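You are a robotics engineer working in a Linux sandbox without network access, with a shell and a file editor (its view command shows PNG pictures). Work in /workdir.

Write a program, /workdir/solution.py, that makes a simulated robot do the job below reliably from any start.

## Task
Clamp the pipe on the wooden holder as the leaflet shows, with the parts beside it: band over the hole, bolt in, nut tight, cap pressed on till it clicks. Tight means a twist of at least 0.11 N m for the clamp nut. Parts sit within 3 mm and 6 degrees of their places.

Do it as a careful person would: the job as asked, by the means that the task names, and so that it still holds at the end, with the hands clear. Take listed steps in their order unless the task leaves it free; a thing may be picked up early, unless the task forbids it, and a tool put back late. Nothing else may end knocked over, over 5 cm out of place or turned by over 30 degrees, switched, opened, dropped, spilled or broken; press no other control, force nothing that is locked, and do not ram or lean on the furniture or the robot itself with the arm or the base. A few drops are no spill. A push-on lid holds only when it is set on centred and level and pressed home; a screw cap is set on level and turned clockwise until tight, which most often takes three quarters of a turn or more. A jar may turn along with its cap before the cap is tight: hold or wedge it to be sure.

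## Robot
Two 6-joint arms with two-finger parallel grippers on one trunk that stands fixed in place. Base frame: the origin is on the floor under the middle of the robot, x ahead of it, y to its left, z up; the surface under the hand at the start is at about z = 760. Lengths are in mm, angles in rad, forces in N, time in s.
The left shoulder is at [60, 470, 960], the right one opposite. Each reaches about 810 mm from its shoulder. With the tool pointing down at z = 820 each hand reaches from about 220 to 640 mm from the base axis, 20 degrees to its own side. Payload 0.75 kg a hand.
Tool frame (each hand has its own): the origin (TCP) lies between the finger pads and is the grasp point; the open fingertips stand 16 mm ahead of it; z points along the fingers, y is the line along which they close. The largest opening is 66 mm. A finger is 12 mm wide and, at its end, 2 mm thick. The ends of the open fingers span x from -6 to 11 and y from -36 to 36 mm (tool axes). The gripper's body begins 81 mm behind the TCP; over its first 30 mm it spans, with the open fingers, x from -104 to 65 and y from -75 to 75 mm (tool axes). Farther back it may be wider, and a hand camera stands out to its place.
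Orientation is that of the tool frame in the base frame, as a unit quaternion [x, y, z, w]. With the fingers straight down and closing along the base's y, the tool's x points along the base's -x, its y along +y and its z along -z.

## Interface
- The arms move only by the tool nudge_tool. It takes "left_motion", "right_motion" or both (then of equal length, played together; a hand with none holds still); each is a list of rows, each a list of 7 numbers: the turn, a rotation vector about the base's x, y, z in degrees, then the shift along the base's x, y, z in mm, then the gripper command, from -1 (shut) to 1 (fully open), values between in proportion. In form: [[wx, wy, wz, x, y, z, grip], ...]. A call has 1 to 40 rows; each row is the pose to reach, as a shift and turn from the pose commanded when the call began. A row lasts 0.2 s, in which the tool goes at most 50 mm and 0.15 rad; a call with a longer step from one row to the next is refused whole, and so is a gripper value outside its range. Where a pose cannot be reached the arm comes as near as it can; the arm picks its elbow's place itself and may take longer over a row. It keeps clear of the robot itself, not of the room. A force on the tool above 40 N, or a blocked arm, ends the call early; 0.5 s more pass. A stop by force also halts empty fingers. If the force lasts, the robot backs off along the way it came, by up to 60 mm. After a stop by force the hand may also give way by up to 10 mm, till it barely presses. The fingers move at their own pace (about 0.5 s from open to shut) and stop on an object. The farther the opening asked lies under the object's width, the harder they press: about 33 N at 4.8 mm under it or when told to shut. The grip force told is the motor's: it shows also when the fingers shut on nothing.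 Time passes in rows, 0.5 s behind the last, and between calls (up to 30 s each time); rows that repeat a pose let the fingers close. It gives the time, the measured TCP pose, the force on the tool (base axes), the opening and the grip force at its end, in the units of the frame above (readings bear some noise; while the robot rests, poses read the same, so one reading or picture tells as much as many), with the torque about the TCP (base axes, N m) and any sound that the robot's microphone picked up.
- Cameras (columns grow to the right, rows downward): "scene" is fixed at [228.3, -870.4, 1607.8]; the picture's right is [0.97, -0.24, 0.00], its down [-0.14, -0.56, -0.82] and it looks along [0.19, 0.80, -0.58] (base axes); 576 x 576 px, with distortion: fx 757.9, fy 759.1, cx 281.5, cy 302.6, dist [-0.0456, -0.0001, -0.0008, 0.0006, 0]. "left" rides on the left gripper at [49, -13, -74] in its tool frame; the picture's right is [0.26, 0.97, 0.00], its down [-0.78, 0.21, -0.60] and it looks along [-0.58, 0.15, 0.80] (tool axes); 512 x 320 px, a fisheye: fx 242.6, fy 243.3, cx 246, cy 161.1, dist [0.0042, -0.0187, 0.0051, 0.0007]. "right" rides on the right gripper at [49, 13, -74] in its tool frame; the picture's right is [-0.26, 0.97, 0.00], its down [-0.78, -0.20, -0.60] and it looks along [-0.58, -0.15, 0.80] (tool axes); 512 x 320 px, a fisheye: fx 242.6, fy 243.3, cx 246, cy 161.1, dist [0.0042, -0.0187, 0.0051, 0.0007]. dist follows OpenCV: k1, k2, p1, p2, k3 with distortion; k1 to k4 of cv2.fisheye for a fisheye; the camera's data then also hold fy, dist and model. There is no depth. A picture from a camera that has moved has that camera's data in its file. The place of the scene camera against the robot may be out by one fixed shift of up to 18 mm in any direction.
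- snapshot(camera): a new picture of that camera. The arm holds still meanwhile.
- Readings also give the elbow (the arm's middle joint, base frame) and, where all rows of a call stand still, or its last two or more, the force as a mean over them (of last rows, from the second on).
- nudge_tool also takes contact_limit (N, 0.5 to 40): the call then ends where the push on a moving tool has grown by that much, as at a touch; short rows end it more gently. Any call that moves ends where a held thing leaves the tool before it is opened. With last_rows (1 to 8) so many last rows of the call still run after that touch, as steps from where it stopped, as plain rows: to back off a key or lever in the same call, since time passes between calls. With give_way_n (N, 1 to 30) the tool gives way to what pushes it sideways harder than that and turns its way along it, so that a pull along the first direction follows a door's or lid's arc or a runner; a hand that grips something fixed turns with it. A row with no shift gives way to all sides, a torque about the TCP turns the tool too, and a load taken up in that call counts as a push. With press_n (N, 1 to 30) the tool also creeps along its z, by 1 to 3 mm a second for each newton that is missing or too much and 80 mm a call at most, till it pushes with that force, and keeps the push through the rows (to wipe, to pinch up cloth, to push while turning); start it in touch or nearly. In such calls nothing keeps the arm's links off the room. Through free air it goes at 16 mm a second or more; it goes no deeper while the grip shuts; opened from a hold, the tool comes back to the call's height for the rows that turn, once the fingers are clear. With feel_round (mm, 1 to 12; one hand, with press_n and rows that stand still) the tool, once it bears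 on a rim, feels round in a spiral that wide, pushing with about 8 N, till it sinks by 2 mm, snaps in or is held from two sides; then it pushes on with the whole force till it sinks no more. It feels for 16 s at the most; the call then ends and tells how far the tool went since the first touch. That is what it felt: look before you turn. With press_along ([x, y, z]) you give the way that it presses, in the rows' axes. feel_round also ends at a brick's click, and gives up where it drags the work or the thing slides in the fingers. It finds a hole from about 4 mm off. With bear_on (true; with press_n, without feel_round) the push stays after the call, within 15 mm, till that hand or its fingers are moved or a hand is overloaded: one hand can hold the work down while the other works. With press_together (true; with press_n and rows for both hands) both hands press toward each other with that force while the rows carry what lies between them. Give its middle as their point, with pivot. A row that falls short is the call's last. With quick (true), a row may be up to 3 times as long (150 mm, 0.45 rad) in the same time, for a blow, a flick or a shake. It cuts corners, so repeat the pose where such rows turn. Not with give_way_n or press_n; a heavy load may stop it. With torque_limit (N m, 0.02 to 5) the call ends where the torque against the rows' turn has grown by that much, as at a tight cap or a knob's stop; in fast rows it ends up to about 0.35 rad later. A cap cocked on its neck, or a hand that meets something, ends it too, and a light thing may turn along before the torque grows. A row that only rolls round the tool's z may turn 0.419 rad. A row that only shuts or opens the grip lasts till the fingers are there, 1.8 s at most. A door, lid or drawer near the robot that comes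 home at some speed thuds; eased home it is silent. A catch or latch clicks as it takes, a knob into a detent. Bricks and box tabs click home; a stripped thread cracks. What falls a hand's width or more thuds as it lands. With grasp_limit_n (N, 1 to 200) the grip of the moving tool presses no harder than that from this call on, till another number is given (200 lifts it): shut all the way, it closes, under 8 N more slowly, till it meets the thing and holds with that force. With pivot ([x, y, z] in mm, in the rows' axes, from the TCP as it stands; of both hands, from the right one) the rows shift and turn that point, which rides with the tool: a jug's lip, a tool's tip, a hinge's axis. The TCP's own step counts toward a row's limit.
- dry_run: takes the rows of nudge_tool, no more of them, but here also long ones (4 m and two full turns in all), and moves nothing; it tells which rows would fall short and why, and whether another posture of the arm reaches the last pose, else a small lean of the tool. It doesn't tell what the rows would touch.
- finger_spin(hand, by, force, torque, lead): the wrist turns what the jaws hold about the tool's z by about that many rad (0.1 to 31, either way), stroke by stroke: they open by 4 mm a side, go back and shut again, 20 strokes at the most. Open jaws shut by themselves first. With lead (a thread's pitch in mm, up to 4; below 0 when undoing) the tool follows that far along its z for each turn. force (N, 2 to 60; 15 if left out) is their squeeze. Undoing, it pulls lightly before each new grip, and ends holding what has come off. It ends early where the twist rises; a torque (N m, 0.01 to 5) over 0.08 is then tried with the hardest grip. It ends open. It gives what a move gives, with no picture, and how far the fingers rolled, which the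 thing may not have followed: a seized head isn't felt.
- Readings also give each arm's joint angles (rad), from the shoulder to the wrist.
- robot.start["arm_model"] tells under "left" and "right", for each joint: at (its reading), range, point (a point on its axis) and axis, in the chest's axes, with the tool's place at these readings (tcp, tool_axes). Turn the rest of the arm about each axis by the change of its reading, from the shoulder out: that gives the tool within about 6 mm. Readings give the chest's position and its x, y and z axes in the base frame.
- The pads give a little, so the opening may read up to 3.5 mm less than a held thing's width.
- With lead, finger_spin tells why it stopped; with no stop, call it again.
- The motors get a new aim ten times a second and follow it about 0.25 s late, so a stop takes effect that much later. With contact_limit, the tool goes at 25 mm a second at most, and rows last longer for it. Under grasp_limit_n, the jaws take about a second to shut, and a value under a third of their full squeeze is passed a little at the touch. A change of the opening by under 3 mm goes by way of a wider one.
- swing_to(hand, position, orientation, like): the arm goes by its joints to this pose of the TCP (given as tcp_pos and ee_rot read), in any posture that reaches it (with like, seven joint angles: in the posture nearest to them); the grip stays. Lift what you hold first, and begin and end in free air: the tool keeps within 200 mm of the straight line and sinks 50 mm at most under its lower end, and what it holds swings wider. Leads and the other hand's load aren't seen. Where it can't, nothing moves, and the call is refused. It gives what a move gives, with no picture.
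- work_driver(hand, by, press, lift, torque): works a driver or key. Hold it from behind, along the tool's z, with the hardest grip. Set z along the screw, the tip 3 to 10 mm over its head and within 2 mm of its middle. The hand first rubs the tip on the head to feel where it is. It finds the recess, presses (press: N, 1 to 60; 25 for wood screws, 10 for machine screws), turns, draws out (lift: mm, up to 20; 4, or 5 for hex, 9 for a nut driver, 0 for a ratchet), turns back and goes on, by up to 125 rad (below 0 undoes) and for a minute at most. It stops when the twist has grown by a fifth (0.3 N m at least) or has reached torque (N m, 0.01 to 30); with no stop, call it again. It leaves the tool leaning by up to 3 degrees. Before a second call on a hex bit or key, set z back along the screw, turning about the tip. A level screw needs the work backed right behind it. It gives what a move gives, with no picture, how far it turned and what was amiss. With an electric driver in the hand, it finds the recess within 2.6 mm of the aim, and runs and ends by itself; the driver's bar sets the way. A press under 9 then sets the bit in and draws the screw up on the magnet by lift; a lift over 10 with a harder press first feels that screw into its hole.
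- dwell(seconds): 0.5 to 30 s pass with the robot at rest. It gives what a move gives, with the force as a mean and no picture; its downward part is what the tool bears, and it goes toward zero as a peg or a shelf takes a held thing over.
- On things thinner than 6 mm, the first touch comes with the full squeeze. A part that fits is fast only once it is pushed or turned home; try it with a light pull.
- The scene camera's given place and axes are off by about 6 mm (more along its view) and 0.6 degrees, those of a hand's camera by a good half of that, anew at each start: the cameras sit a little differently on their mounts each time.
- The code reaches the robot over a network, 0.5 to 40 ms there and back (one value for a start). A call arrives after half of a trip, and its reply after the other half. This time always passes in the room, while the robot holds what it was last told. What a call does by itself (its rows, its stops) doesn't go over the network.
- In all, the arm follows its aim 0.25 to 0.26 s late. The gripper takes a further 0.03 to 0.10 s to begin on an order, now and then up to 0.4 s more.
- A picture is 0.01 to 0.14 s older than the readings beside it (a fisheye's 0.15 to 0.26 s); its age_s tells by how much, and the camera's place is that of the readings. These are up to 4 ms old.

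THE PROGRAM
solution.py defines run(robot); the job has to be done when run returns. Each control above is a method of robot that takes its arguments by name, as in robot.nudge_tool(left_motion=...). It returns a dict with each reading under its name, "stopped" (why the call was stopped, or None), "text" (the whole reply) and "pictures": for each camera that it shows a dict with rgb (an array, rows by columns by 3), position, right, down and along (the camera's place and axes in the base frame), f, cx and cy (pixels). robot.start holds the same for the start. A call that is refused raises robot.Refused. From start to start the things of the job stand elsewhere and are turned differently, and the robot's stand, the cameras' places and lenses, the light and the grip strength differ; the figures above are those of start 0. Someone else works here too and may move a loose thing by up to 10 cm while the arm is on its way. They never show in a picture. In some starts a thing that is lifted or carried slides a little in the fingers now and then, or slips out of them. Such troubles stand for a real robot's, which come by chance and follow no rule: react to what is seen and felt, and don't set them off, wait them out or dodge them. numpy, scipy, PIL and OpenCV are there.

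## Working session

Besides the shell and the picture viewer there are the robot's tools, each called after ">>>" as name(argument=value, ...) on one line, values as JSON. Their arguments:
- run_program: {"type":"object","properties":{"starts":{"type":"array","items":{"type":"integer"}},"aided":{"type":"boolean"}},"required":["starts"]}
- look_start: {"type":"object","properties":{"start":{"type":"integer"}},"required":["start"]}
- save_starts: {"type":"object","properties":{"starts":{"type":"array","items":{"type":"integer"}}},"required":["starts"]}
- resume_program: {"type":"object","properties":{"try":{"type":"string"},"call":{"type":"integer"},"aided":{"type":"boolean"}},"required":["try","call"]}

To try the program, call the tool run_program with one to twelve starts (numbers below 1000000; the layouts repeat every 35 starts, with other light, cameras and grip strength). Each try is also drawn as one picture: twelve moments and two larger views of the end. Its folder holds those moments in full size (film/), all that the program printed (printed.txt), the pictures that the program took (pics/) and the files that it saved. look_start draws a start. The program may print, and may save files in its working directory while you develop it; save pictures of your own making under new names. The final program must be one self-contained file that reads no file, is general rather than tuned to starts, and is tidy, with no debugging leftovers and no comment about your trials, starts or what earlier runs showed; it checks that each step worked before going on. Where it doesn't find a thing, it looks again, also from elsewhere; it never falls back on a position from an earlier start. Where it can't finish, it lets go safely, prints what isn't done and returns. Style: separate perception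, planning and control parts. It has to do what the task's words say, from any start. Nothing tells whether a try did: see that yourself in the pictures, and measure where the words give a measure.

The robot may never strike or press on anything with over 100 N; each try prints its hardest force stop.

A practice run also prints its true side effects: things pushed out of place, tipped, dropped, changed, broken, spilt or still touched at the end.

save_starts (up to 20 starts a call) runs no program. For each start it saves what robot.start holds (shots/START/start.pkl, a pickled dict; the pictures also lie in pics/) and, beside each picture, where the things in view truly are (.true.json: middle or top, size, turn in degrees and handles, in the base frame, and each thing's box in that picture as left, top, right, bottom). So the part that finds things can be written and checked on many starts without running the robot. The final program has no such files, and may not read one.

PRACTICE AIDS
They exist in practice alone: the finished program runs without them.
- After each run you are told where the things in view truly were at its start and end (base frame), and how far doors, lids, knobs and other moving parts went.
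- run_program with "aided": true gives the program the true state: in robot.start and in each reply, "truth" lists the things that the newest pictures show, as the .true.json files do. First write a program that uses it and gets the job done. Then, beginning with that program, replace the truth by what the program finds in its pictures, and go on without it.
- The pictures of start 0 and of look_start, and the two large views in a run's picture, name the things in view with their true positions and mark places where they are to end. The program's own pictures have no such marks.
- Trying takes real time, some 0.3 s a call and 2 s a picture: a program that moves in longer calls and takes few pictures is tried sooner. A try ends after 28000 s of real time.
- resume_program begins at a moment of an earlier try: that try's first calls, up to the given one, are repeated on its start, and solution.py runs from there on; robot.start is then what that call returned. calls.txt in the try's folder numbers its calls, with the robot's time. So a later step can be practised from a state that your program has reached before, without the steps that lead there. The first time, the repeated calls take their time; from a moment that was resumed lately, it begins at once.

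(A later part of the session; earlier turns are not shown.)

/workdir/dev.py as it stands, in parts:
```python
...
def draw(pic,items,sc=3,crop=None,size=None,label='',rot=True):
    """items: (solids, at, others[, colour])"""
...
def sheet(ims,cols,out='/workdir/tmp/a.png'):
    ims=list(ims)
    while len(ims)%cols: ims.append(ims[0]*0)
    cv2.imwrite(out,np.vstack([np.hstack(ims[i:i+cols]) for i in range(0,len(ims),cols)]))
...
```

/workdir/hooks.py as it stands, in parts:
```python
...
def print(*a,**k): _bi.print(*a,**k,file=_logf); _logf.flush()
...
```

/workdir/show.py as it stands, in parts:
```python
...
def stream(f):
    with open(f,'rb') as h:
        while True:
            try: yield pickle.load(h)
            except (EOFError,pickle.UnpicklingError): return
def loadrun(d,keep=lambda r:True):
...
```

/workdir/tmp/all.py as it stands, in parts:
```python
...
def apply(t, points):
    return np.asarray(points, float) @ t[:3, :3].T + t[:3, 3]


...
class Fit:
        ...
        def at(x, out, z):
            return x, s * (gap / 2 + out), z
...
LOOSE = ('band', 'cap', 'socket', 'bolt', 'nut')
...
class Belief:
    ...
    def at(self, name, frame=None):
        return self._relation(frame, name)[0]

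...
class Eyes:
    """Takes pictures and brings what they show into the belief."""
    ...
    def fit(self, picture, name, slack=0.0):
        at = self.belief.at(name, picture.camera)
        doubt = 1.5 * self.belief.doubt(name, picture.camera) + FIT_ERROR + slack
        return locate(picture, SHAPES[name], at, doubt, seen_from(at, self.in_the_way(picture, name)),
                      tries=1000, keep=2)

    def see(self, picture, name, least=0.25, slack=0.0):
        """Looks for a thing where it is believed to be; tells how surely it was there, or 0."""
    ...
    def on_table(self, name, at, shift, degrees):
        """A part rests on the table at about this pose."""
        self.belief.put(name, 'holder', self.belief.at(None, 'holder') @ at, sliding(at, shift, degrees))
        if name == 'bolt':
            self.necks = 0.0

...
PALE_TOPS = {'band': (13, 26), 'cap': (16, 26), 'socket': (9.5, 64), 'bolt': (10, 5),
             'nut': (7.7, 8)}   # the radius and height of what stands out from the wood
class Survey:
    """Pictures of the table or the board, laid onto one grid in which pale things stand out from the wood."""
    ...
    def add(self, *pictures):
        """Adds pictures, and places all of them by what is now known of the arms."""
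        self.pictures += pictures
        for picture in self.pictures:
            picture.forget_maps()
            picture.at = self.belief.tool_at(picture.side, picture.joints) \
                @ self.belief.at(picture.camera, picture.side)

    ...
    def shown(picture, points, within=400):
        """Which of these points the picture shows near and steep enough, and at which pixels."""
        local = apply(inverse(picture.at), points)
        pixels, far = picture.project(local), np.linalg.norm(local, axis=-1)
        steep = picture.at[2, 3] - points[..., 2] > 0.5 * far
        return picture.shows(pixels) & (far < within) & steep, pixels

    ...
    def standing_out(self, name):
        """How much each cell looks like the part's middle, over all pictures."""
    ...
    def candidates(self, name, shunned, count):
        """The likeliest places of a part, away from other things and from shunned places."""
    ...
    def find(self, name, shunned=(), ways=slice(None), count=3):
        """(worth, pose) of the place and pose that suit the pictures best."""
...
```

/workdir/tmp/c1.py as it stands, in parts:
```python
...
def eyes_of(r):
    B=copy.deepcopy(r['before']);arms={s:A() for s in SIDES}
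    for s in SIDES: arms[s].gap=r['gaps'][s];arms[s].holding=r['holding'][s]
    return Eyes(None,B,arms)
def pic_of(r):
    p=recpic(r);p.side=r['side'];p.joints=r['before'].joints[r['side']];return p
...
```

```bash
cd /workdir && cat tmp/ed1.py; cat sm.sh tl.sh; cat tmp/c1.py; cat tmp/s2.py; sed -n 1,60p src/b_fit.py
```

```text
import re
def sub(f,a,b,n=1):
    p='/workdir/src/'+f;s=open(p).read()
    assert s.count(a)>=1,(f,a)
    assert n==0 or s.count(a)==n,(f,a,s.count(a))
    open(p,'w').write(s.replace(a,b))
def cut(f,a,b,new=''):
    """replace from the start of a up to (not including) b; b None = end of file"""
    p='/workdir/src/'+f;s=open(p).read()
    assert s.count(a)==1,(f,a,s.count(a))
    i=s.index(a);j=len(s) if b is None else s.index(b,i+1)
    open(p,'w').write(s[:i]+new+s[j:])
#!/bin/bash
# sm.sh run : summary of all starts of a run
for d in /workdir/runs/$1_start*; do echo "== $(basename $d) $(grep LAYOUT $d/log.txt) $(grep -E '^FIT_' $d/log.txt | awk '{printf "%s%s ",substr($1,5,2),$2}')"; grep -E "Setback|END|Not done|CAPPED|MOVED|Trace|review.*False|limit at|blocked" $d/log.txt | cut -c1-${W:-110}; done
#!/bin/bash
# tl.sh run first last : log between call numbers, without plain successful looks
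awk -v a=$2 -v b=$3 '{ if (match($0,/#[0-9]+/)) n=substr($0,RSTART+1,RLENGTH-1)+0; if (n>=a && n<=b) print }' /workdir/runs/$1/log.txt | cut -c1-${W:-150}
import sys;sys.path.insert(0,'/workdir')
from show import *
import copy
class A: pass
def eyes_of(r):
    B=copy.deepcopy(r['before']);arms={s:A() for s in SIDES}
    for s in SIDES: arms[s].gap=r['gaps'][s];arms[s].holding=r['holding'][s]
    return Eyes(None,B,arms)
def pic_of(r):
    p=recpic(r);p.side=r['side'];p.joints=r['before'].joints[r['side']];return p
def tilt(B): return np.arccos(B.at('cap','holder')[2,2])/DEG
if __name__=='__main__':
  R=loadrun('/workdir/runs/'+sys.argv[1],lambda x:'slip_on' in x['where'] and 'cap' in x['holding'].values() and x['no']<int(sys.argv[2]))
  for a,b in zip(R,R[1:]):
    if b['no']!=a['no']+1 or a['holding'][a['side']]!='cap' or 'cap' not in b['truth']: continue
    o='%d T%d B%.0f:'%(a['no'],b['truth']['cap']['tilt'],tilt(b['before']))
    for deg,order in((0,1),(6,1),(6,-1),(12,-1)):
        E=eyes_of(b);B=E.belief;P=[pic_of(a),pic_of(b)]
        for p in P: E.see(p,'holder')
        pads=inverse(B.values['cap'])@pose(10*Z)
        B.loosen('cap',spread(.3,1)+carried(pads,spread(np.array((0.5,0,0.5))*(deg>0),np.array((0,deg,0)))))
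        s=[E.see(p,'cap') for p in P[::order]]
        o+=' | %.0f (%.2f %.2f)'%(tilt(B),*s[::order])
    print(o)
import re,glob,sys,collections,numpy as np
S=collections.defaultdict(list)
for d in sorted(glob.glob('/workdir/runs/02[0-9]_start*')+glob.glob('/workdir/runs/03*_start*')):
    ph=None
    for l in open(d+'/log.txt'):
        m=re.match('([A-Z_]+) ',l)
        if m and m.group(1) not in('MOVED',): ph=m.group(1)
        m=re.search(r'#(\d+) (\w) (band|bolt|nut|cap) (ok|NO) ([\d.]+) n(\d+) d(\S+)/\S+ \((.*?)\) \S+ \S+ E\((.*?)\) T t(\d+)',l)
        if m and ph in('INSPECT','PICK') and 'slip' not in l:
            e=np.linalg.norm(np.float64(m.group(9).split())-[1.2,-.7,0]);z=float(m.group(8).split()[2])
            if z>36: continue
            k='true' if e<5 else 'false' if e>12 else 'mid'
            S[m.group(3),ph,k].append((float(m.group(5)),int(m.group(6)),d.split('/')[-1].replace('_start','/')+'#'+m.group(1)))
for k in sorted(S):
    v=sorted(S[k]);a=np.array([x[0] for x in v])
    print(k,len(v),np.percentile(a,[0,2,10,50,90,100]).round(2), ' '.join('%.2f(n%d)%s'%x for x in (v[:4] if k[2]=='true' else v[::-1][:6])))

# ======================================================================================
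# Perception: solids, pictures, and the fit of a solid's edges to a picture
# ======================================================================================

PLAIN, PALE, DARK = 0, 1, 2   # an edge's inner side: anything, greyer than wood, darker


def along_line(a, b, step):
    n = max(1, int(round(np.linalg.norm(b - a) / step)))
    return a + np.outer((np.arange(n) + 0.5) / n, b - a), np.tile(unit(b - a), (n, 1))


class Hull:
    """A convex solid round some points, which only hides other things."""

    weight = 0

    def __init__(self, points):
        planes = np.unique(ConvexHull(points).equations.round(4), axis=0)
        self.normals, self.offsets = planes[:, :3], -planes[:, 3]

    def hides(self, points, eye, margin):
        start = points @ self.normals.T - self.offsets - margin
        rate = (eye - points) @ self.normals.T
        at = -start / np.where(np.abs(rate) < 1e-9, 1e-9, rate)
        enter = np.where(rate < 0, at, 0).max(1)
        leave = np.where(rate >= 0, at, 1).min(1)
        return np.maximum(enter, 0) < np.minimum(leave, 1)


class Prism(Hull):
    """A convex outline in x, y drawn out from z0 to z1, and set at a pose."""

    def __init__(self, outline, z0, z1, at=None, kind=PLAIN, step=4.0, weight=1.0, skip=()):
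        self.at = np.eye(4) if at is None else at
        self.kind, self.weight = kind, weight
        outline = np.asarray(outline, float)
        n = len(outline)
        low, high = (apply(self.at, np.c_[outline, np.full(n, z)]) for z in (z0, z1))
        up = self.at[:3, 2]
        sides = unit(np.cross(np.roll(low, -1, 0) - low, up))
        self.normals = np.vstack([sides, -up, up])
        self.offsets = np.einsum('ij,ij->i', self.normals, np.vstack([low, low[0], high[0]]))
        self.lines = []
        for i in range(n):
            j = (i + 1) % n
            for a, b, faces in ((low[i], low[j], (i, n)), (high[i], high[j], (i, n + 1)),
                                (low[j], high[j], (i, j))):
                if not set(faces) & set(skip):
                    self.lines.append((along_line(a, b, step), faces))

    def edges(self, eye):
        facing = self.normals @ eye > self.offsets
        for (points, tangents), (f, g) in self.lines:
            if facing[f] or facing[g]:
                outward = np.tile(unit(self.normals[f] + self.normals[g]), (len(points), 1))
                outline = facing[f] != facing[g]
                yield points, tangents, outward, self.kind if outline else PLAIN, \
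                    self.weight * (1.0 if outline else 0.6)
```

```bash
cd /workdir && sed -n '/^class Picture/,$p' src/b_fit.py
```

```text
class Picture:
    """A camera's picture with its lens, its colour features and the pixels that can be used."""

    DIRECTIONS = 16

    def __init__(self, data):
        self.rgb = np.asarray(data['rgb'])
        self.focal = np.array([data['f'], data.get('fy', data['f'])])
        self.centre = np.array([data['cx'], data['cy']])
        self.dist = np.asarray(data.get('dist', np.zeros(5)), float)
        self.fisheye = data.get('model') == 'fisheye'
        axes = np.array([data['right'], data['down'], data['along']], float).T
        self.told = pose(data['position'], Rotation.from_matrix(axes).as_matrix())
        smooth = cv2.GaussianBlur(self.rgb.astype(np.float32), (0, 0), 0.6)
        r, g, b = cv2.split(smooth)
        self.light = np.sqrt((r + g + b) / 765 + 0.01)
        self.grey = (b - (r + g) / 2) / (b + (r + g) / 2 + 30)
        self.features = cv2.merge([self.light, 1.3 * self.grey, (r - g) / (r + g + 30)])
        rows, cols = np.indices(r.shape)
        self.usable = np.ones(r.shape, np.uint8)
        if self.fisheye:
            self.usable[np.hypot(cols - self.centre[0], rows - self.centre[1]) > 256] = 0
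        self.usable[[0, 1, -2, -1]] = 0
        self.usable[:, [0, 1, -2, -1]] = 0
        self._maps = {}

    def project(self, p):
        k = self.dist
        if self.fisheye:
            r = np.hypot(p[..., 0], p[..., 1]) + 1e-9
            t = np.arctan2(r, p[..., 2])
            s = t * t
            scale = t * (1 + s * (k[0] + s * (k[1] + s * (k[2] + s * k[3])))) / r
        else:
            depth = np.maximum(p[..., 2], 1e-3)
            s = np.minimum((p[..., 0] ** 2 + p[..., 1] ** 2) / depth ** 2, 1.0)
            scale = (1 + s * (k[0] + s * k[1])) / depth
        return self.centre + self.focal * p[..., :2] * scale[..., None]

    def index(self, pixels):
        h, w = self.usable.shape
        return np.clip(pixels[..., 1] + 0.5, 0, h - 1).astype(np.int32), \
            np.clip(pixels[..., 0] + 0.5, 0, w - 1).astype(np.int32)

    def shows(self, pixels):
        return self.usable[self.index(pixels)] > 0

    def sample(self, image, pixels):
        grid = np.atleast_3d(pixels.astype(np.float32).T).T if pixels.ndim < 3 else \
            pixels.astype(np.float32)
        found = cv2.remap(image, grid.reshape(-1, pixels.shape[-2], 2), None, cv2.INTER_LINEAR,
                          borderMode=cv2.BORDER_REPLICATE)
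        return found.reshape(pixels.shape[:-1] + image.shape[2:])

    def forget_maps(self):
        self._maps.clear()

    def edge_maps(self, kind, reach):
        """How much each pixel looks like an edge of this kind, for each outward direction."""
        if (kind, reach) in self._maps:
            return self._maps[kind, reach]
        maps = np.empty((self.DIRECTIONS,) + self.usable.shape, np.uint8)
        if reach:
            square = np.ones((2 * reach + 1,) * 2, np.uint8)
            for i, m in enumerate(self.edge_maps(kind, 0)):
                maps[i] = cv2.blur(cv2.dilate(m, square), (reach // 2 * 2 + 3,) * 2)
        else:
            gx, gy = ([cv2.Sobel(f, -1, *d, scale=0.25) for f in cv2.split(self.features)]
                      for d in ((1, 0), (0, 1)))
            xx, xy, yy = (sum(p * q for p, q in zip(u, v)) for u, v in ((gx, gx), (gx, gy), (gy, gy)))
            half = self.DIRECTIONS // 2
            ways = [(float(np.cos(a)), float(np.sin(a))) for a in np.arange(half) * np.pi / half]
            sizes = [cv2.sqrt(np.abs(c * c * xx + 2 * c * s * xy + s * s * yy)) for c, s in ways]
            for i, (c, s) in enumerate(ways):
                light, grey = c * gx[0] + s * gy[0], c * gx[1] + s * gy[1]
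                across = 0.9 * sizes[(i + half // 2) % half]
                for j, sign in ((i, 1), (i + half, -1)):
                    g = np.maximum(contrast(sizes[i], sign * light, sign * grey, kind) - across, 0)
                    maps[j] = cv2.divide(g, g + 0.06, scale=255, dtype=cv2.CV_8U) * self.usable
        self._maps[kind, reach] = maps
        return maps


def contrast(size, lighter, greyer, kind):
    """How well a change of the features from inside to outside suits an edge's kind."""
    if kind == PALE:
        return np.maximum(0.6 * size - 0.9 * greyer, 0)
    if kind == DARK:
        return size * (lighter > 0)
    return size


class Fit:
    """Where a thing stands in a camera's frame, and how well the picture bears that out."""

    def __init__(self, at, info, pull, support, count):
        self.at, self.info, self.pull = at, info, pull
        self.support, self.count = support, count
        self.merit = (support - 0.2) * count ** 0.5


def linearise(picture, edges, at):
    """Pixels, outward pixel normals, and how the pixels move with the thing's own motion."""
    rot = at[:3, :3]
    p = apply(at, edges.points)
    pixels = picture.project(p)
    by_shift = np.stack([(picture.project(p + 0.05 * axis) - pixels) / 0.05 for axis in rot.T], -1)
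    by_turn = np.cross(edges.points[:, None], by_shift)
    tangent = np.einsum('nij,nj->ni', by_shift, edges.tangents)
    normals = unit(tangent[:, ::-1] * (1, -1))
    outward = np.einsum('nij,nj,ni->n', by_shift, edges.outward, normals)
    return pixels, normals * np.where(outward < 0, -1, 1)[:, None], \
        np.concatenate([by_shift, by_turn], -1)


def edge_scores(picture, edges, pixels, normals, reach):
    """The mean edge response for each of many placings of the same edge points."""
    bins = np.round(np.arctan2(normals[..., 1], normals[..., 0]) / (2 * np.pi)
                    * picture.DIRECTIONS).astype(int) % picture.DIRECTIONS
    rows, cols = picture.index(pixels)
    flat = rows * picture.usable.shape[1] + cols
    response = np.zeros(flat.shape, np.float32)
    for kind in np.unique(edges.kinds):
        i = edges.kinds == kind
        response[:, i] = picture.edge_maps(kind, reach).take(
            flat[:, i] + bins[i] * picture.usable.size)
    response[picture.usable.take(flat) == 0] = 50 + 6 * reach
    return response @ edges.weights / edges.weights.sum() / 255


def search(picture, solids, at, cov, others=(), tries=2500, keep=3):
    """The few (score, pose) within the given uncertainty that best suit the picture's edges."""
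    edges = Edges(solids, inverse(at)[:3, 3], others)
    if len(edges.points) < 4:
        return [(0.0, at)]
    rng = np.random.default_rng(0)
    edges.keep(rng.permutation(len(edges.points))[:160])
    pixels, normals, motion = linearise(picture, edges, at)
    root = np.linalg.cholesky(cov + 1e-12 * np.eye(6))
    motion = (motion @ root).reshape(-1, 6)
    size = np.sqrt((motion ** 2).sum() / len(pixels))
    guesses = 1.2 * rng.standard_normal((tries, 6))
    guesses[0] = 0
    _, gains, axes = np.linalg.svd(motion / np.sqrt(len(pixels)), full_matrices=False)
    for reach in [r for r in (6, 3) if r < size / 2] + [1, 1]:
        moved = np.float32(pixels + (guesses @ motion.T).reshape(len(guesses), -1, 2))
        scores = edge_scores(picture, edges, moved, normals, reach) - 0.004 * (guesses ** 2).sum(1)
        order = np.argsort(-scores)[:40]
        best = guesses[order]
        width = np.minimum(0.5, 0.6 * reach / gains)
        guesses = np.vstack([best, np.repeat(best, 30, 0)
                             + (rng.standard_normal((1200, 6)) * width) @ axes])
    chosen = []
    for score, guess in zip(scores[order], best):
        if all(np.linalg.norm(gains * (axes @ (guess - c))) > 2.5 for _, c in chosen):
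            chosen.append((score, guess))
    return [(score, at @ twist_pose(root @ c)) for score, c in chosen[:keep]]


def edge_candidates(picture, edges, pixels, normals, reach):
    """Offsets along each normal at which the picture has an edge, and their strengths."""
    steps = np.arange(-reach - 1, reach + 1.01, 0.5)
    line = pixels[:, None] + steps[:, None] * normals[:, None]
    side = (normals[:, ::-1] * (1, -1))[:, None]
    profile = sum(picture.sample(picture.features, line + s * side) for s in (-1, 0, 1)) / 3
    change = profile[:, 3:] - profile[:, :-3]
    strength = np.zeros(change.shape[:2])
    for kind in np.unique(edges.kinds):
        c = change[edges.kinds == kind]
        strength[edges.kinds == kind] = contrast(np.linalg.norm(c, axis=-1), c[..., 0], c[..., 1], kind)
    before, here, after = strength[:, :-2], strength[:, 1:-1], strength[:, 2:]
    peak = (here >= before) & (here > after) & (here > 0.012)
    offsets = steps[2:-3] + 0.25 + 0.25 * (after - before) / np.maximum(
        2 * here - before - after, 1e-6) * peak
    return offsets, peak * here / (here + 0.05)


def refine(picture, solids, at, prior, cov, others=()):
    """Robust least squares of the edge offsets, starting from at and held by the prior."""
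    weight_of_prior = np.linalg.inv(cov + 1e-12 * np.eye(6))
    fit = Fit(prior, np.zeros((6, 6)), np.zeros(6), 0.0, 0)
    for widths in ((2.5, 2.0, 1.5), (1.2, 1.0, 0.8), (0.7, 0.7, 0.7)):
        edges = Edges(solids, inverse(at)[:3, 3], others)
        edges.keep(picture.shows(picture.project(apply(at, edges.points))))
        if len(edges.points) < 6:
            return fit
        pixels, normals, motion = linearise(picture, edges, at)
        rate = np.einsum('ni,nij->nj', normals, motion)
        offsets, strength = edge_candidates(picture, edges, pixels, normals, 5)
        away = twist_of(inverse(prior) @ at)
        step, each = np.zeros(6), np.arange(len(pixels))
        for width in widths:
            miss = offsets - (rate @ step)[:, None]
            belief = strength / (1 + (miss / (1.6 * width)) ** 2) ** 2
            best = belief.argmax(1)
            weights = belief[each, best] * edges.weights / 0.8
            info = rate.T @ (rate * weights[:, None])
            pull = rate.T @ (weights * offsets[each, best])
            step = np.linalg.solve(info + weight_of_prior, pull - weight_of_prior @ away)
        at = at @ twist_pose(step)
        support = belief[each, best] @ edges.weights / edges.weights.sum()
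        fit = Fit(at, info, pull - info @ step, support, len(pixels))
    return fit


def locate(picture, solids, prior, cov, others=(), **how):
    """The best fit of the solids near a prior pose; cov is in the thing's own frame."""
    weight_of_prior = np.linalg.inv(cov + 1e-12 * np.eye(6))

    def merit(fit):
        away = twist_of(inverse(prior) @ fit.at)
        return fit.merit - 0.03 * away @ weight_of_prior @ away

    return max((refine(picture, solids, at, prior, cov, others)
                for _, at in search(picture, solids, prior, cov, others, **how)), key=merit)


def scan(picture, solids, at, shifts, others=()):
    """How well the solids suit a picture at a pose moved by each of some shifts."""
    edges = Edges(solids, inverse(at)[:3, 3], others)
    if len(edges.points) < 4:
        return np.zeros(len(shifts))
    pixels = np.float32(picture.project(apply(at, edges.points) + shifts[:, None]))
    scores = edge_scores(picture, edges, pixels, linearise(picture, edges, at)[1], 1)
    return (scores - 0.35) * edges.weights.sum() ** 0.5


def seen_from(at, others):
    """The (pose, solids) of other things, carried into the frame of a thing at this pose."""
    return [(inverse(at) @ place, solids) for place, solids in others]


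def best_fits(picture, solids, guesses, cov, others=(), keep=2):
    """Fits from the most promising of many guessed poses, best first; others as the camera has them."""
    found = sorted((search(picture, solids, at, cov, seen_from(at, others), 1500, 1)[0] for at in guesses),
                   key=lambda f: -f[0])
    fits = [locate(picture, solids, at, cov / 16 + spread(0.5, 0.5), seen_from(at, others), tries=500, keep=1)
            for _, at in found[:keep]]
    return sorted(fits, key=lambda fit: -fit.merit)
```

```bash
cd /workdir && cat show.py; W=170 ./tl.sh 026_start35 0 75 | head -70; ls tmp/*.py | tr '\n' ' '
```

```text
"""python3 show.py rundir [first last | n1,n2] [scale] [zoom name]"""
from dev import *
import sys
def stream(f):
    with open(f,'rb') as h:
        while True:
            try: yield pickle.load(h)
            except (EOFError,pickle.UnpicklingError): return
def loadrun(d,keep=lambda r:True):
    if os.path.exists(d+'/pics.stream'):
        R={}
        for x in stream(d+'/pics.stream'):
            if x['kind']=='pic':
                if keep(x): x['data']['rgb']=cv2.imdecode(x['data']['rgb'],1);x['after']=x['before'];x['fits']={};R[x['key']]=x
            elif x['key'] in R: r=R[x['key']];r['after']=x['after'];r['fits'][x['name']]=x['fit']
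        R=list(R.values())
    else: R=pickle.load(open(d+'/pics.pkl','rb'))
    for r in R:
        for k in('before','after'):
            b=Belief();b.__dict__.update(r[k]);r[k]=b
            if b.cov is None: b.cov=np.zeros((6*len(b.slots),)*2)
    return R
def recpic(r):
    p=Picture(r['data']);p.camera=r['side']+' camera';mask_fingers(p,r['before'].at(p.camera,r['side']),r['gap']);return p
def items(r,names=None,which='after'):
    B=r[which];cam=r['side']+' camera';N=[n for n in SHAPES if n in B.known]
    return [(SHAPES[n],B.at(n,cam),[(B.at(o,n),SHAPES[o]) for o in N if o!=n],(0,0,255) if n!='holder' else (255,0,0)) for n in (names or r['fits']) if n in N]
if __name__=='__main__':
    R=loadrun(sys.argv[1]);sel=sys.argv[2];zoom=sys.argv[3] if len(sys.argv)>3 else None
    if '-' in sel: a,b=map(int,sel.split('-'));R=[r for r in R if a<=r['no']<=b]
    else: R=[r for r in R if r['no'] in list(map(int,sel.split(',')))]
    ims=[];raw=os.environ.get('RAW');sc=float(os.environ.get('SC',3 if zoom else 1))
    for r in R:
        p=recpic(r);it=[] if raw else items(r)
        if zoom:
            c=p.project(apply(r['after'].at(zoom.split(':')[0],p.camera),eval(zoom.split(':')[1]) if ':' in zoom else [0,0,0]))
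            ims.append(draw(p,it,sc,c,(400,320),'%d %s'%(r['no'],r['side'])))
        else: ims.append(draw(p,it,sc,label='%d %s'%(r['no'],r['side'])))
    sheet(ims,min(len(ims),int(os.environ.get('COLS',4 if zoom else 3))))
LAYOUT 0 [517.3, 109.7]
LOOK_ROUND  #0 t0
  #0 l leaflet ok 0.54 n79 d1.6/1 (176.3 27.6 -0.0) t0 y13 E(0.6 -0.7 -0.0) T t0 y13
  #3 l leaflet ok 0.64 n41 d0.7/0 (176.3 27.4 -0.1) t0 y13 E(0.5 -0.9 -0.1) T t0 y13
  #5 l leaflet ok 0.53 n38 d1.4/0 (176.3 27.5 0.2) t0 y13 E(0.6 -0.8 0.2) T t0 y13
  #8 r holder ok 0.41 n452 d12.9/2 
  #8 r leaflet ok 0.54 n54 d1.7/0 (175.8 27.9 0.4) t0 y13 E(0.1 -0.5 0.4) T t0 y13
  #10 r holder ok 0.37 n341 d4.2/0 
  #10 r leaflet NO 0.29 n37 d0.0/0 (175.8 27.9 0.4) t0 y13 E(0.2 -0.4 0.4) T t0 y13
SEARCH  #10 t47
  #12 r holder NO 0.29 n188 d0.0/0 
  #18 r holder ok 0.45 n138 d7.2/1 
  #20 r holder ok 0.37 n412 d3.4/1 
  #29 l holder ok 0.59 n187 d2.7/0 
  #32 r holder NO 0.00 n0 d0.0/0 
  #32 find band 0.67 ('(139 -201 15)', 'T', '(123 -201 13)') n8
  #32 find cap 0.39 ('(-218 -64 1)', 'T', '(-118 -169 13)') n8
  #32 find socket 0.58 ('(-111 47 0)', 'T', '(-111 47 32)') n8
  #32 find bolt 0.55 ('(-157 -81 0)', 'T', '(-158 -80 15)') n8
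  #32 find nut 0.43 ('(-156 -83 0)', 'T', '(-82 -93 4)') n8
  #48 r holder NO 0.00 n0 d0.0/0 
  #53 l holder NO 0.33 n170 d0.0/0 
  #55 find cap 0.33 ('(133 -238 0)', 'T', '(-118 -169 13)') n17
  #55 find nut 0.50 ('(-159 -79 0)', 'T', '(-82 -93 4)') n17
  #62 r holder NO 0.00 n0 d0.0/0 
tmp/all.py tmp/b1.py tmp/b2.py tmp/b3.py tmp/b5.py tmp/b6.py tmp/b7.py tmp/b8.py tmp/b9.py tmp/ba.py tmp/c1.py tmp/c2.py tmp/cl.py tmp/e1.py tmp/e10.py tmp/e11.py tmp/e12.py tmp/e13.py tmp/e14.py tmp/e15.py tmp/e16.py tmp/e2.py tmp/e3.py tmp/e4.py tmp/e5.py tmp/e6.py tmp/e7.py tmp/e8.py tmp/e9.py tmp/ed1.py tmp/f.py tmp/f1.py tmp/f2.py tmp/f3.py tmp/g1.py tmp/g2.py tmp/g3.py tmp/h1.py tmp/h2.py tmp/h3.py tmp/hooks_019.py tmp/i1.py tmp/k1.py tmp/k10.py tmp/k11.py tmp/k12.py tmp/k13.py tmp/k2.py tmp/k20.py tmp/k21.py tmp/k3.py tmp/k4.py tmp/k5.py tmp/k6.py tmp/k7.py tmp/k8.py tmp/k9.py tmp/lf.py tmp/n1.py tmp/n2.py tmp/n3.py tmp/n4.py tmp/o1.py tmp/p1.py tmp/p2.py tmp/p3.py tmp/p4.py tmp/p5.py tmp/r1.py tmp/s0.py tmp/s1.py tmp/s2.py tmp/s3.py tmp/t1.py tmp/y1.py tmp/y2.py tmp/y3.py 
```

```bash
cd /workdir && RAW=1 SC=0.8 COLS=4 ./py show.py runs/026_start35 11-32; cat tmp/s3.py | head -40
```

```text
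from dev import *
import dev
sys=__import__('sys')
exec(open('tmp/s1.py').read().split('def make')[0])
N=dict(band='steel band clamp',bolt='short carriage bolt',nut='clamp nut',cap='white end cap',socket='tall socket',leaflet='clamp leaflet')
ims=[]
for s,n in((0,'socket'),(0,'bolt'),(0,'nut'),(2,'nut'),(3,'cap'),(4,'cap'),(4,'socket'),(5,'nut'),(7,'bolt'),(9,'bolt'),(9,'nut'),(10,'bolt')):
    B=Belief();B.__dict__.update(S[s][1]);T=S[s][2];H=json.load(open('holder_true.json'))[str(s)]
    P=pics(s);V=Survey(B,P);t=T[N[n]];c=apply(B.at('holder'),(*np.subtract(t['centre'][:2],H),PALE_TOPS[n][1]))
    sc=V.standing_out(n);ij=np.round((c[:2]-V.corner)/2).astype(int)
    print(s,n,[int(V.shown(p,c)[0]) for p in P],'%.2f'%sc[ij[0]-2:ij[0]+3,ij[1]-2:ij[1]+3].max(),[int(np.linalg.norm(p.at[:3,3]-c)) for p in P])
    im=cv2.cvtColor(np.uint8(sc*400).copy(),cv2.COLOR_GRAY2BGR);cv2.circle(im,(int(ij[1]),int(ij[0])),12,(0,0,255));im=im[::-1,::-1].copy();cv2.putText(im,f'{s} {n}',(4,14),0,.5,(0,255,255));ims.append(im)
sheet(ims,4)
```

View /workdir/tmp/a.png

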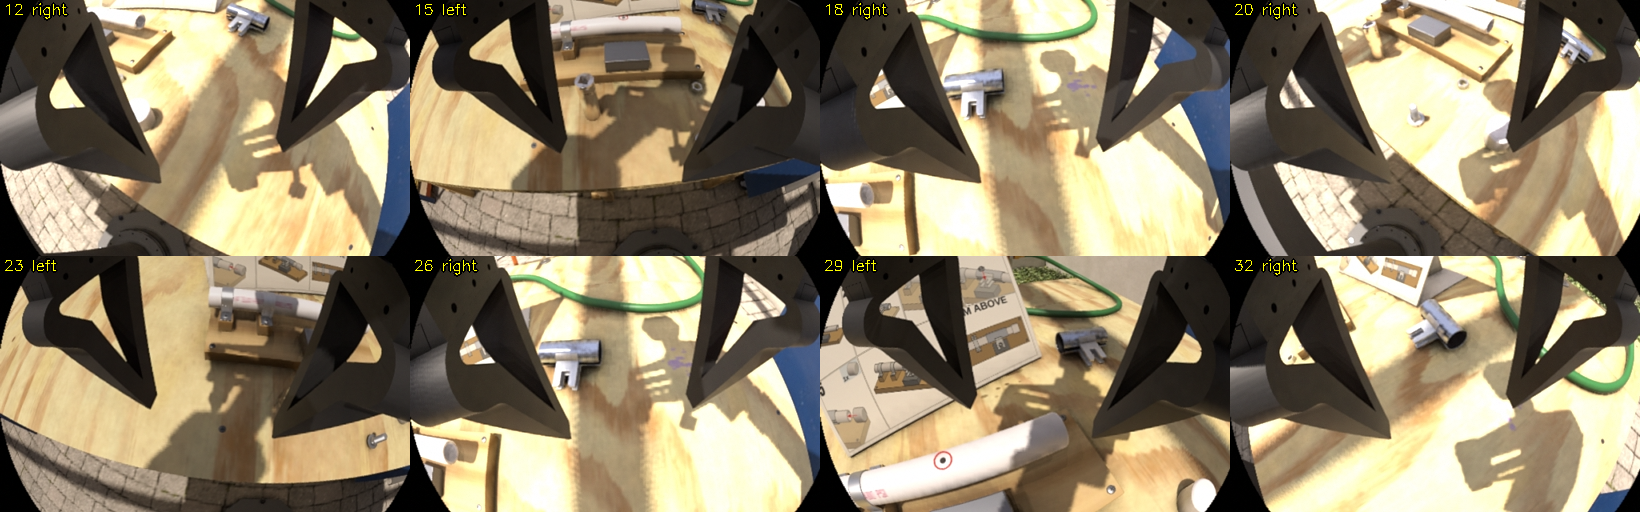

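```bash
cd /workdir && cat > tmp/o2.py <<'EOF'
import sys;sys.path.insert(0,'/workdir');sys.path.insert(0,'/workdir/tmp')
from c1 import *
import collections
run=sys.argv[1];step=int(sys.argv[2])
cnt=[0]
def keep(x):
    cnt[0]+=1;return cnt[0]%step==0 and x['side']==sys.argv[3]
R=loadrun('/workdir/runs/'+run,keep)
def lut(t,d):
    v=np.arange(256.);return np.float32(v+d*(np.maximum(v-t,0)/(255-t))**2)
L=[lut(200,0),lut(200,70),lut(190,130),lut(160,200)]
S=collections.defaultdict(list)
for r in R:
    rgb=r['data']['rgb']
    for name in r['fits']:
        o=[]
        for l in L:
            r['data']['rgb']=l[rgb];E=eyes_of(r)
            if name not in E.belief.known: break
            p=pic_of(r)
            if name!='holder': E.see(p,'holder')
            f=E.fit(p,name);o.append(f.support)
        if o and f.count>20:
            k='-'
            if name in r['truth'] and r['H'] is not None and name in('band','cap','nut','bolt'):
                mid=dict(band=(-16,0,0),bolt=(0,0,15),nut=(0,0,4.15),cap=(0,0,13.5))[name]
                e=np.linalg.norm(apply(r['after'].at(name,'holder'),mid)-(r['truth'][name]['centre']-r['H']));k='true' if e<6 else 'false' if e>12 else 'mid'
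            S[name,k].append(o)
    r['data']['rgb']=None
for k in sorted(S): a=np.array(S[k]);print(k,len(a),'mean',a.mean(0).round(2),'min',a.min(0).round(2),'max',a.max(0).round(2))
EOF
time ./py tmp/o2.py 026_start35 2 right
```

```text
('band', 'true') 35 mean [0.31 0.31 0.31 0.33] min [0.19 0.18 0.18 0.19] max [0.47 0.46 0.46 0.47]
('bolt', 'true') 10 mean [0.3  0.3  0.3  0.31] min [0.18 0.18 0.18 0.19] max [0.51 0.49 0.54 0.53]
('cap', 'true') 2 mean [0.3  0.39 0.4  0.38] min [0.22 0.33 0.36 0.33] max [0.38 0.44 0.45 0.43]
('holder', '-') 78 mean [0.4  0.46 0.48 0.49] min [0.29 0.35 0.37 0.37] max [0.62 0.68 0.58 0.62]
('leaflet', '-') 1 mean [0.29 0.33 0.38 0.4 ] min [0.29 0.33 0.38 0.4 ] max [0.29 0.33 0.38 0.4 ]
('nut', 'true') 8 mean [0.35 0.44 0.46 0.47] min [0.22 0.27 0.29 0.32] max [0.42 0.55 0.57 0.58]
real	1m27.682s
user	1m22.653s
sys	0m5.011s
```

```bash
cd /workdir && cat > tmp/o3.py <<'EOF'
import sys;sys.path.insert(0,'/workdir');sys.path.insert(0,'/workdir/tmp')
from c1 import *
run=sys.argv[1];last=int(sys.argv[2])
R=loadrun('/workdir/runs/'+run,lambda x:'sweep' in x['where'] and x['no']<=last)
def lut(t,d):
    v=np.arange(256.);return np.float32(v+d*(np.maximum(v-t,0)/(255-t))**2)
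rgbs=[r['data']['rgb'] for r in R];T={}
for r in R: T.update(r['truth'])
for l in (lut(200,0),lut(190,130),lut(160,200)):
    B=eyes_of(R[-1]).belief;B.known-=set(LOOSE);E=Eyes(None,B,None)
    V=Survey(B,apply(B.at('holder'),(-30,-95,0)),(190,290))
    for r,rgb in zip(R,rgbs): r['data']['rgb']=l[rgb]
    V.add(*[pic_of(r) for r in R]);o=''
    for n in ('band','cap','socket','bolt','nut'):
        w,at=V.find(n,ways=slice(0,1),count=4)
        e=np.linalg.norm((B.at(None,'holder')@at)[:2,3]-(T[n]['centre']-R[0]['H'])[:2]) if at is not None else -1
        o+=' %s %.2f e%.0f'%(n,w,e)
        if 0<=e<22: E.on_table(n,at,4,8)
    print(len(R),o)
EOF
(./py tmp/o3.py 026_start35 32; ./py tmp/o3.py 026_start35 55) & ./py tmp/o2.py 026_start39 8 left; wait
```

```text
('band', 'true') 2 mean [0.41 0.42 0.41 0.43] min [0.36 0.37 0.37 0.4 ] max [0.47 0.47 0.46 0.46]
('bolt', 'true') 2 mean [0.34 0.36 0.36 0.38] min [0.24 0.28 0.29 0.32] max [0.44 0.44 0.44 0.45]
('cap', 'true') 2 mean [0.4  0.39 0.39 0.42] min [0.36 0.36 0.38 0.39] max [0.43 0.42 0.4  0.44]
('holder', '-') 3 mean [0.49 0.48 0.47 0.51] min [0.45 0.46 0.43 0.47] max [0.52 0.51 0.5  0.54]
('nut', 'true') 2 mean [0.42 0.42 0.43 0.45] min [0.28 0.28 0.31 0.34] max [0.56 0.56 0.56 0.56]
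8  band 0.67 e16 cap 0.39 e145 socket 0.57 e1 bolt 0.54 e2 nut 0.34 e125
8  band 0.70 e17 cap 0.38 e145 socket 0.40 e171 bolt 0.67 e2 nut 0.52 e77
8  band 0.71 e17 cap 0.37 e147 socket 0.59 e1 bolt 0.73 e2 nut 0.53 e74
17  band 0.67 e16 cap 0.31 e140 socket 0.66 e1 bolt 0.65 e1 nut 0.49 e77
17  band 0.71 e17 cap 0.37 e87 socket 0.68 e1 bolt 0.76 e2 nut 0.54 e77
17  band 0.72 e17 cap 0.37 e87 socket 0.72 e1 bolt 0.80 e2 nut 0.57 e2
```

```bash
cd /workdir && cat > tmp/o4.py <<'EOF'
import sys;sys.path.insert(0,'/workdir');sys.path.insert(0,'/workdir/tmp')
from c1 import *
run=sys.argv[1];last=int(sys.argv[2]);n=sys.argv[3]
R=loadrun('/workdir/runs/'+run,lambda x:'sweep' in x['where'] and x['no']<=last)
def lut(t,d):
    v=np.arange(256.);return np.float32(v+d*(np.maximum(v-t,0)/(255-t))**2)
T={}
for r in R: T.update(r['truth'])
l=lut(160,200)
B=eyes_of(R[-1]).belief;B.known-=set(LOOSE);E=Eyes(None,B,None)
V=Survey(B,apply(B.at('holder'),(-30,-95,0)),(190,290))
raw=[r['data']['rgb'] for r in R]
for r in R: r['data']['rgb']=l[r['data']['rgb']]
V.add(*[pic_of(r) for r in R])
c=apply(B.at('holder'),np.r_[(T[n]['centre']-R[0]['H'])[:2],PALE_TOPS[n][1]])
sc=V.standing_out(n);ij=np.round((c[:2]-V.corner)/2).astype(int)
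print('true score',sc[ij[0]-2:ij[0]+3,ij[1]-2:ij[1]+3].max(),[('%.2f'%s,(p-c[:2]).round()) for s,p in V.candidates(n,[],6)])
ims=[]
for p,r,rgb in zip(V.pictures,R,raw):
    ok,px=V.shown(p,c)
    if ok:
        p.rgb=rgb;ims.append(draw(p,[],2,px,(200,200),'%d %s'%(r['no'],r['side'])))
        g=np.uint8(np.clip(200+p.grey*500,0,255));p.rgb=np.dstack([g]*3);ims.append(draw(p,[],2,px,(200,200),''))
sheet(ims,8)
EOF
./py tmp/o4.py 026_start35 55 cap
```

```text
true score 0.22941596694996882 [('0.59', array([254., -58.])), ('0.51', array([-40.,  90.])), ('0.48', array([258., -16.])), ('0.46', array([218., -40.])), ('0.40', array([ 74., -22.])), ('0.39', array([ 14., 182.]))]
```

View /workdir/tmp/a.png

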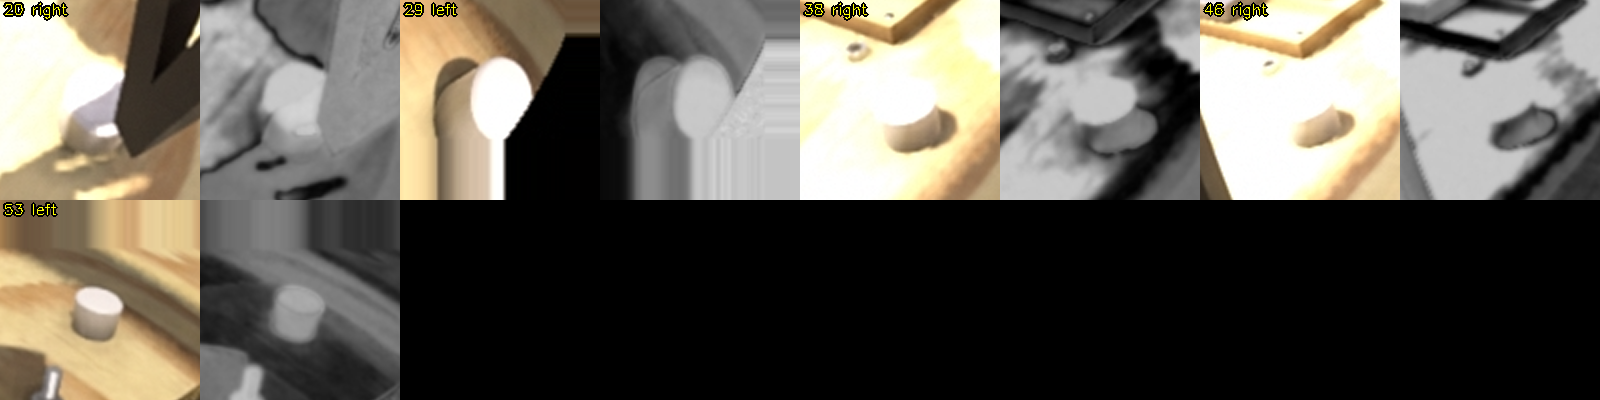

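```bash
cd /workdir && cat > tmp/o5.py <<'EOF'
import sys,glob;sys.path.insert(0,'/workdir');sys.path.insert(0,'/workdir/tmp')
from show import *
for d in sorted(glob.glob('/workdir/runs/02[2-6]_start*')):
    S={'left':[],'right':[]}
    for x in stream(d+'/pics.stream'):
        if x['kind']=='pic':
            if x['no']>45: break
            im=cv2.imdecode(x['data']['rgb'],1);S[x['side']].append(((im[...,1]>245).mean(),(im[...,2]>245).mean()))
    print(d[-11:],*['%s g%.2f b%.2f'%(s[0],*np.mean(S[s],0)) for s in S],end=' | ')
EOF
./py tmp/o5.py; echo; sed -n '/def view/,/^    def [a-z_]*(/p' src/h_plan.py; grep -n "def easy_bearing" -A6 src/h_plan.py
```

```text
022_start11 l g0.02 b0.01 r g0.06 b0.01 | 022_start12 l g0.00 b0.00 r g0.16 b0.02 | /022_start2 l g0.07 b0.01 r g0.01 b0.00 | 022_start25 l g0.03 b0.00 r g0.00 b0.00 | 022_start34 l g0.07 b0.01 r g0.17 b0.02 | /022_start5 l g0.00 b0.00 r g0.01 b0.00 | 023_start11 l g0.01 b0.00 r g0.05 b0.01 | 023_start12 l g0.00 b0.00 r g0.16 b0.02 | /023_start2 l g0.09 b0.01 r g0.00 b0.00 | 023_start25 l g0.03 b0.00 r g0.00 b0.00 | /023_start5 l g0.00 b0.00 r g0.01 b0.00 | /023_start6 l g0.00 b0.00 r g0.01 b0.00 | /024_start1 l g0.01 b0.00 r g0.01 b0.00 | 024_start12 l g0.00 b0.00 r g0.19 b0.03 | /024_start2 l g0.09 b0.01 r g0.00 b0.00 | 024_start22 l g0.02 b0.00 r g0.04 b0.01 | /024_start7 l g0.00 b0.00 r g0.05 b0.01 | /024_start8 l g0.00 b0.00 r g0.00 b0.00 | 025_start13 l g0.00 b0.00 r g0.00 b0.00 | 025_start16 l g0.03 b0.01 r g0.02 b0.00 | 025_start17 l g0.00 b0.00 r g0.01 b0.00 | 025_start19 l g0.03 b0.00 r g0.15 b0.01 | 025_start23 l g0.00 b0.00 r g0.00 b0.00 | 025_start29 l g0.06 b0.02 r g0.14 b0.01 | 026_start35 l g0.03 b0.01 r g0.27 b0.06 | 026_start38 l g0.04 b0.00 r g0.05 b0.00 | 026_start39 l g0.08 b0.01 r g0.12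 b0.02 | 026_start44 l g0.18 b0.05 r g0.15 b0.02 | 026_start45 l g0.09 b0.01 r g0.05 b0.01 | 026_start49 l g0.00 b0.00 r g0.00 b0.00 | 
    def view(self, side, target, distance, bearing, dip, stiffness=1.0, over=30.0):
        """A pose from which the camera sees a point, as near the wanted way as can be."""
        belief, rng = self.belief, np.random.default_rng(1)
        off = rng.standard_normal((500, 4)) * rng.uniform(0.1, 1, (500, 1)) * (45, 20, 18, 0.6)
        off[:, 3] = np.abs(off[:, 3])
        dips = np.clip(dip + off[:, 1], 10, 88)
        rot = Rotation.from_euler('ZYX', np.c_[bearing + off[:, 0], dips, off[:, 2]], True).as_matrix()
        cameras = np.tile(np.eye(4), (len(off), 1, 1))
        cameras[:, :3, :3] = rot @ np.array([Y, Z, X]).T
        cameras[:, :3, 3] = target - rot[..., 0] * distance * (1 + off[:, 3:])
        tools = cameras @ belief.at(side, side + ' camera')
        cost = ((off / (40 / stiffness, 20 / stiffness, 25, 0.25)) ** 2).sum(1)
        q = belief.joints_for(side, tools)
        cost[(joint_room(q) < 0.02) | (np.abs(q[:, 3]) > 1.7) | (tools[:, 2, 3] < TABLE_Z + over)] = np.inf
        other = other_side(side)
        in_way = hand_solids(self.arms[other].gap)
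        for i in np.argsort(cost)[:np.isfinite(cost).sum()]:
            spot, eye = apply(belief.at(None, other), [target, cameras[i, :3, 3]])
            if self.room(side, tools[i])[0] > 25 \
                    and not any(solid.hides(spot[None], eye, 0)[0] for solid in in_way):
                return tools[i]
        return None
44:def easy_bearing(side, target):
45-    """The direction, in degrees, in which an arm looks at a point with least strain."""
46-    return 0.7 * np.arctan2(*(target - SHOULDERS[side])[1::-1]) / DEG
47-
48-
49-class Planner:
50-    """Answers where an arm can go, from the belief."""
```

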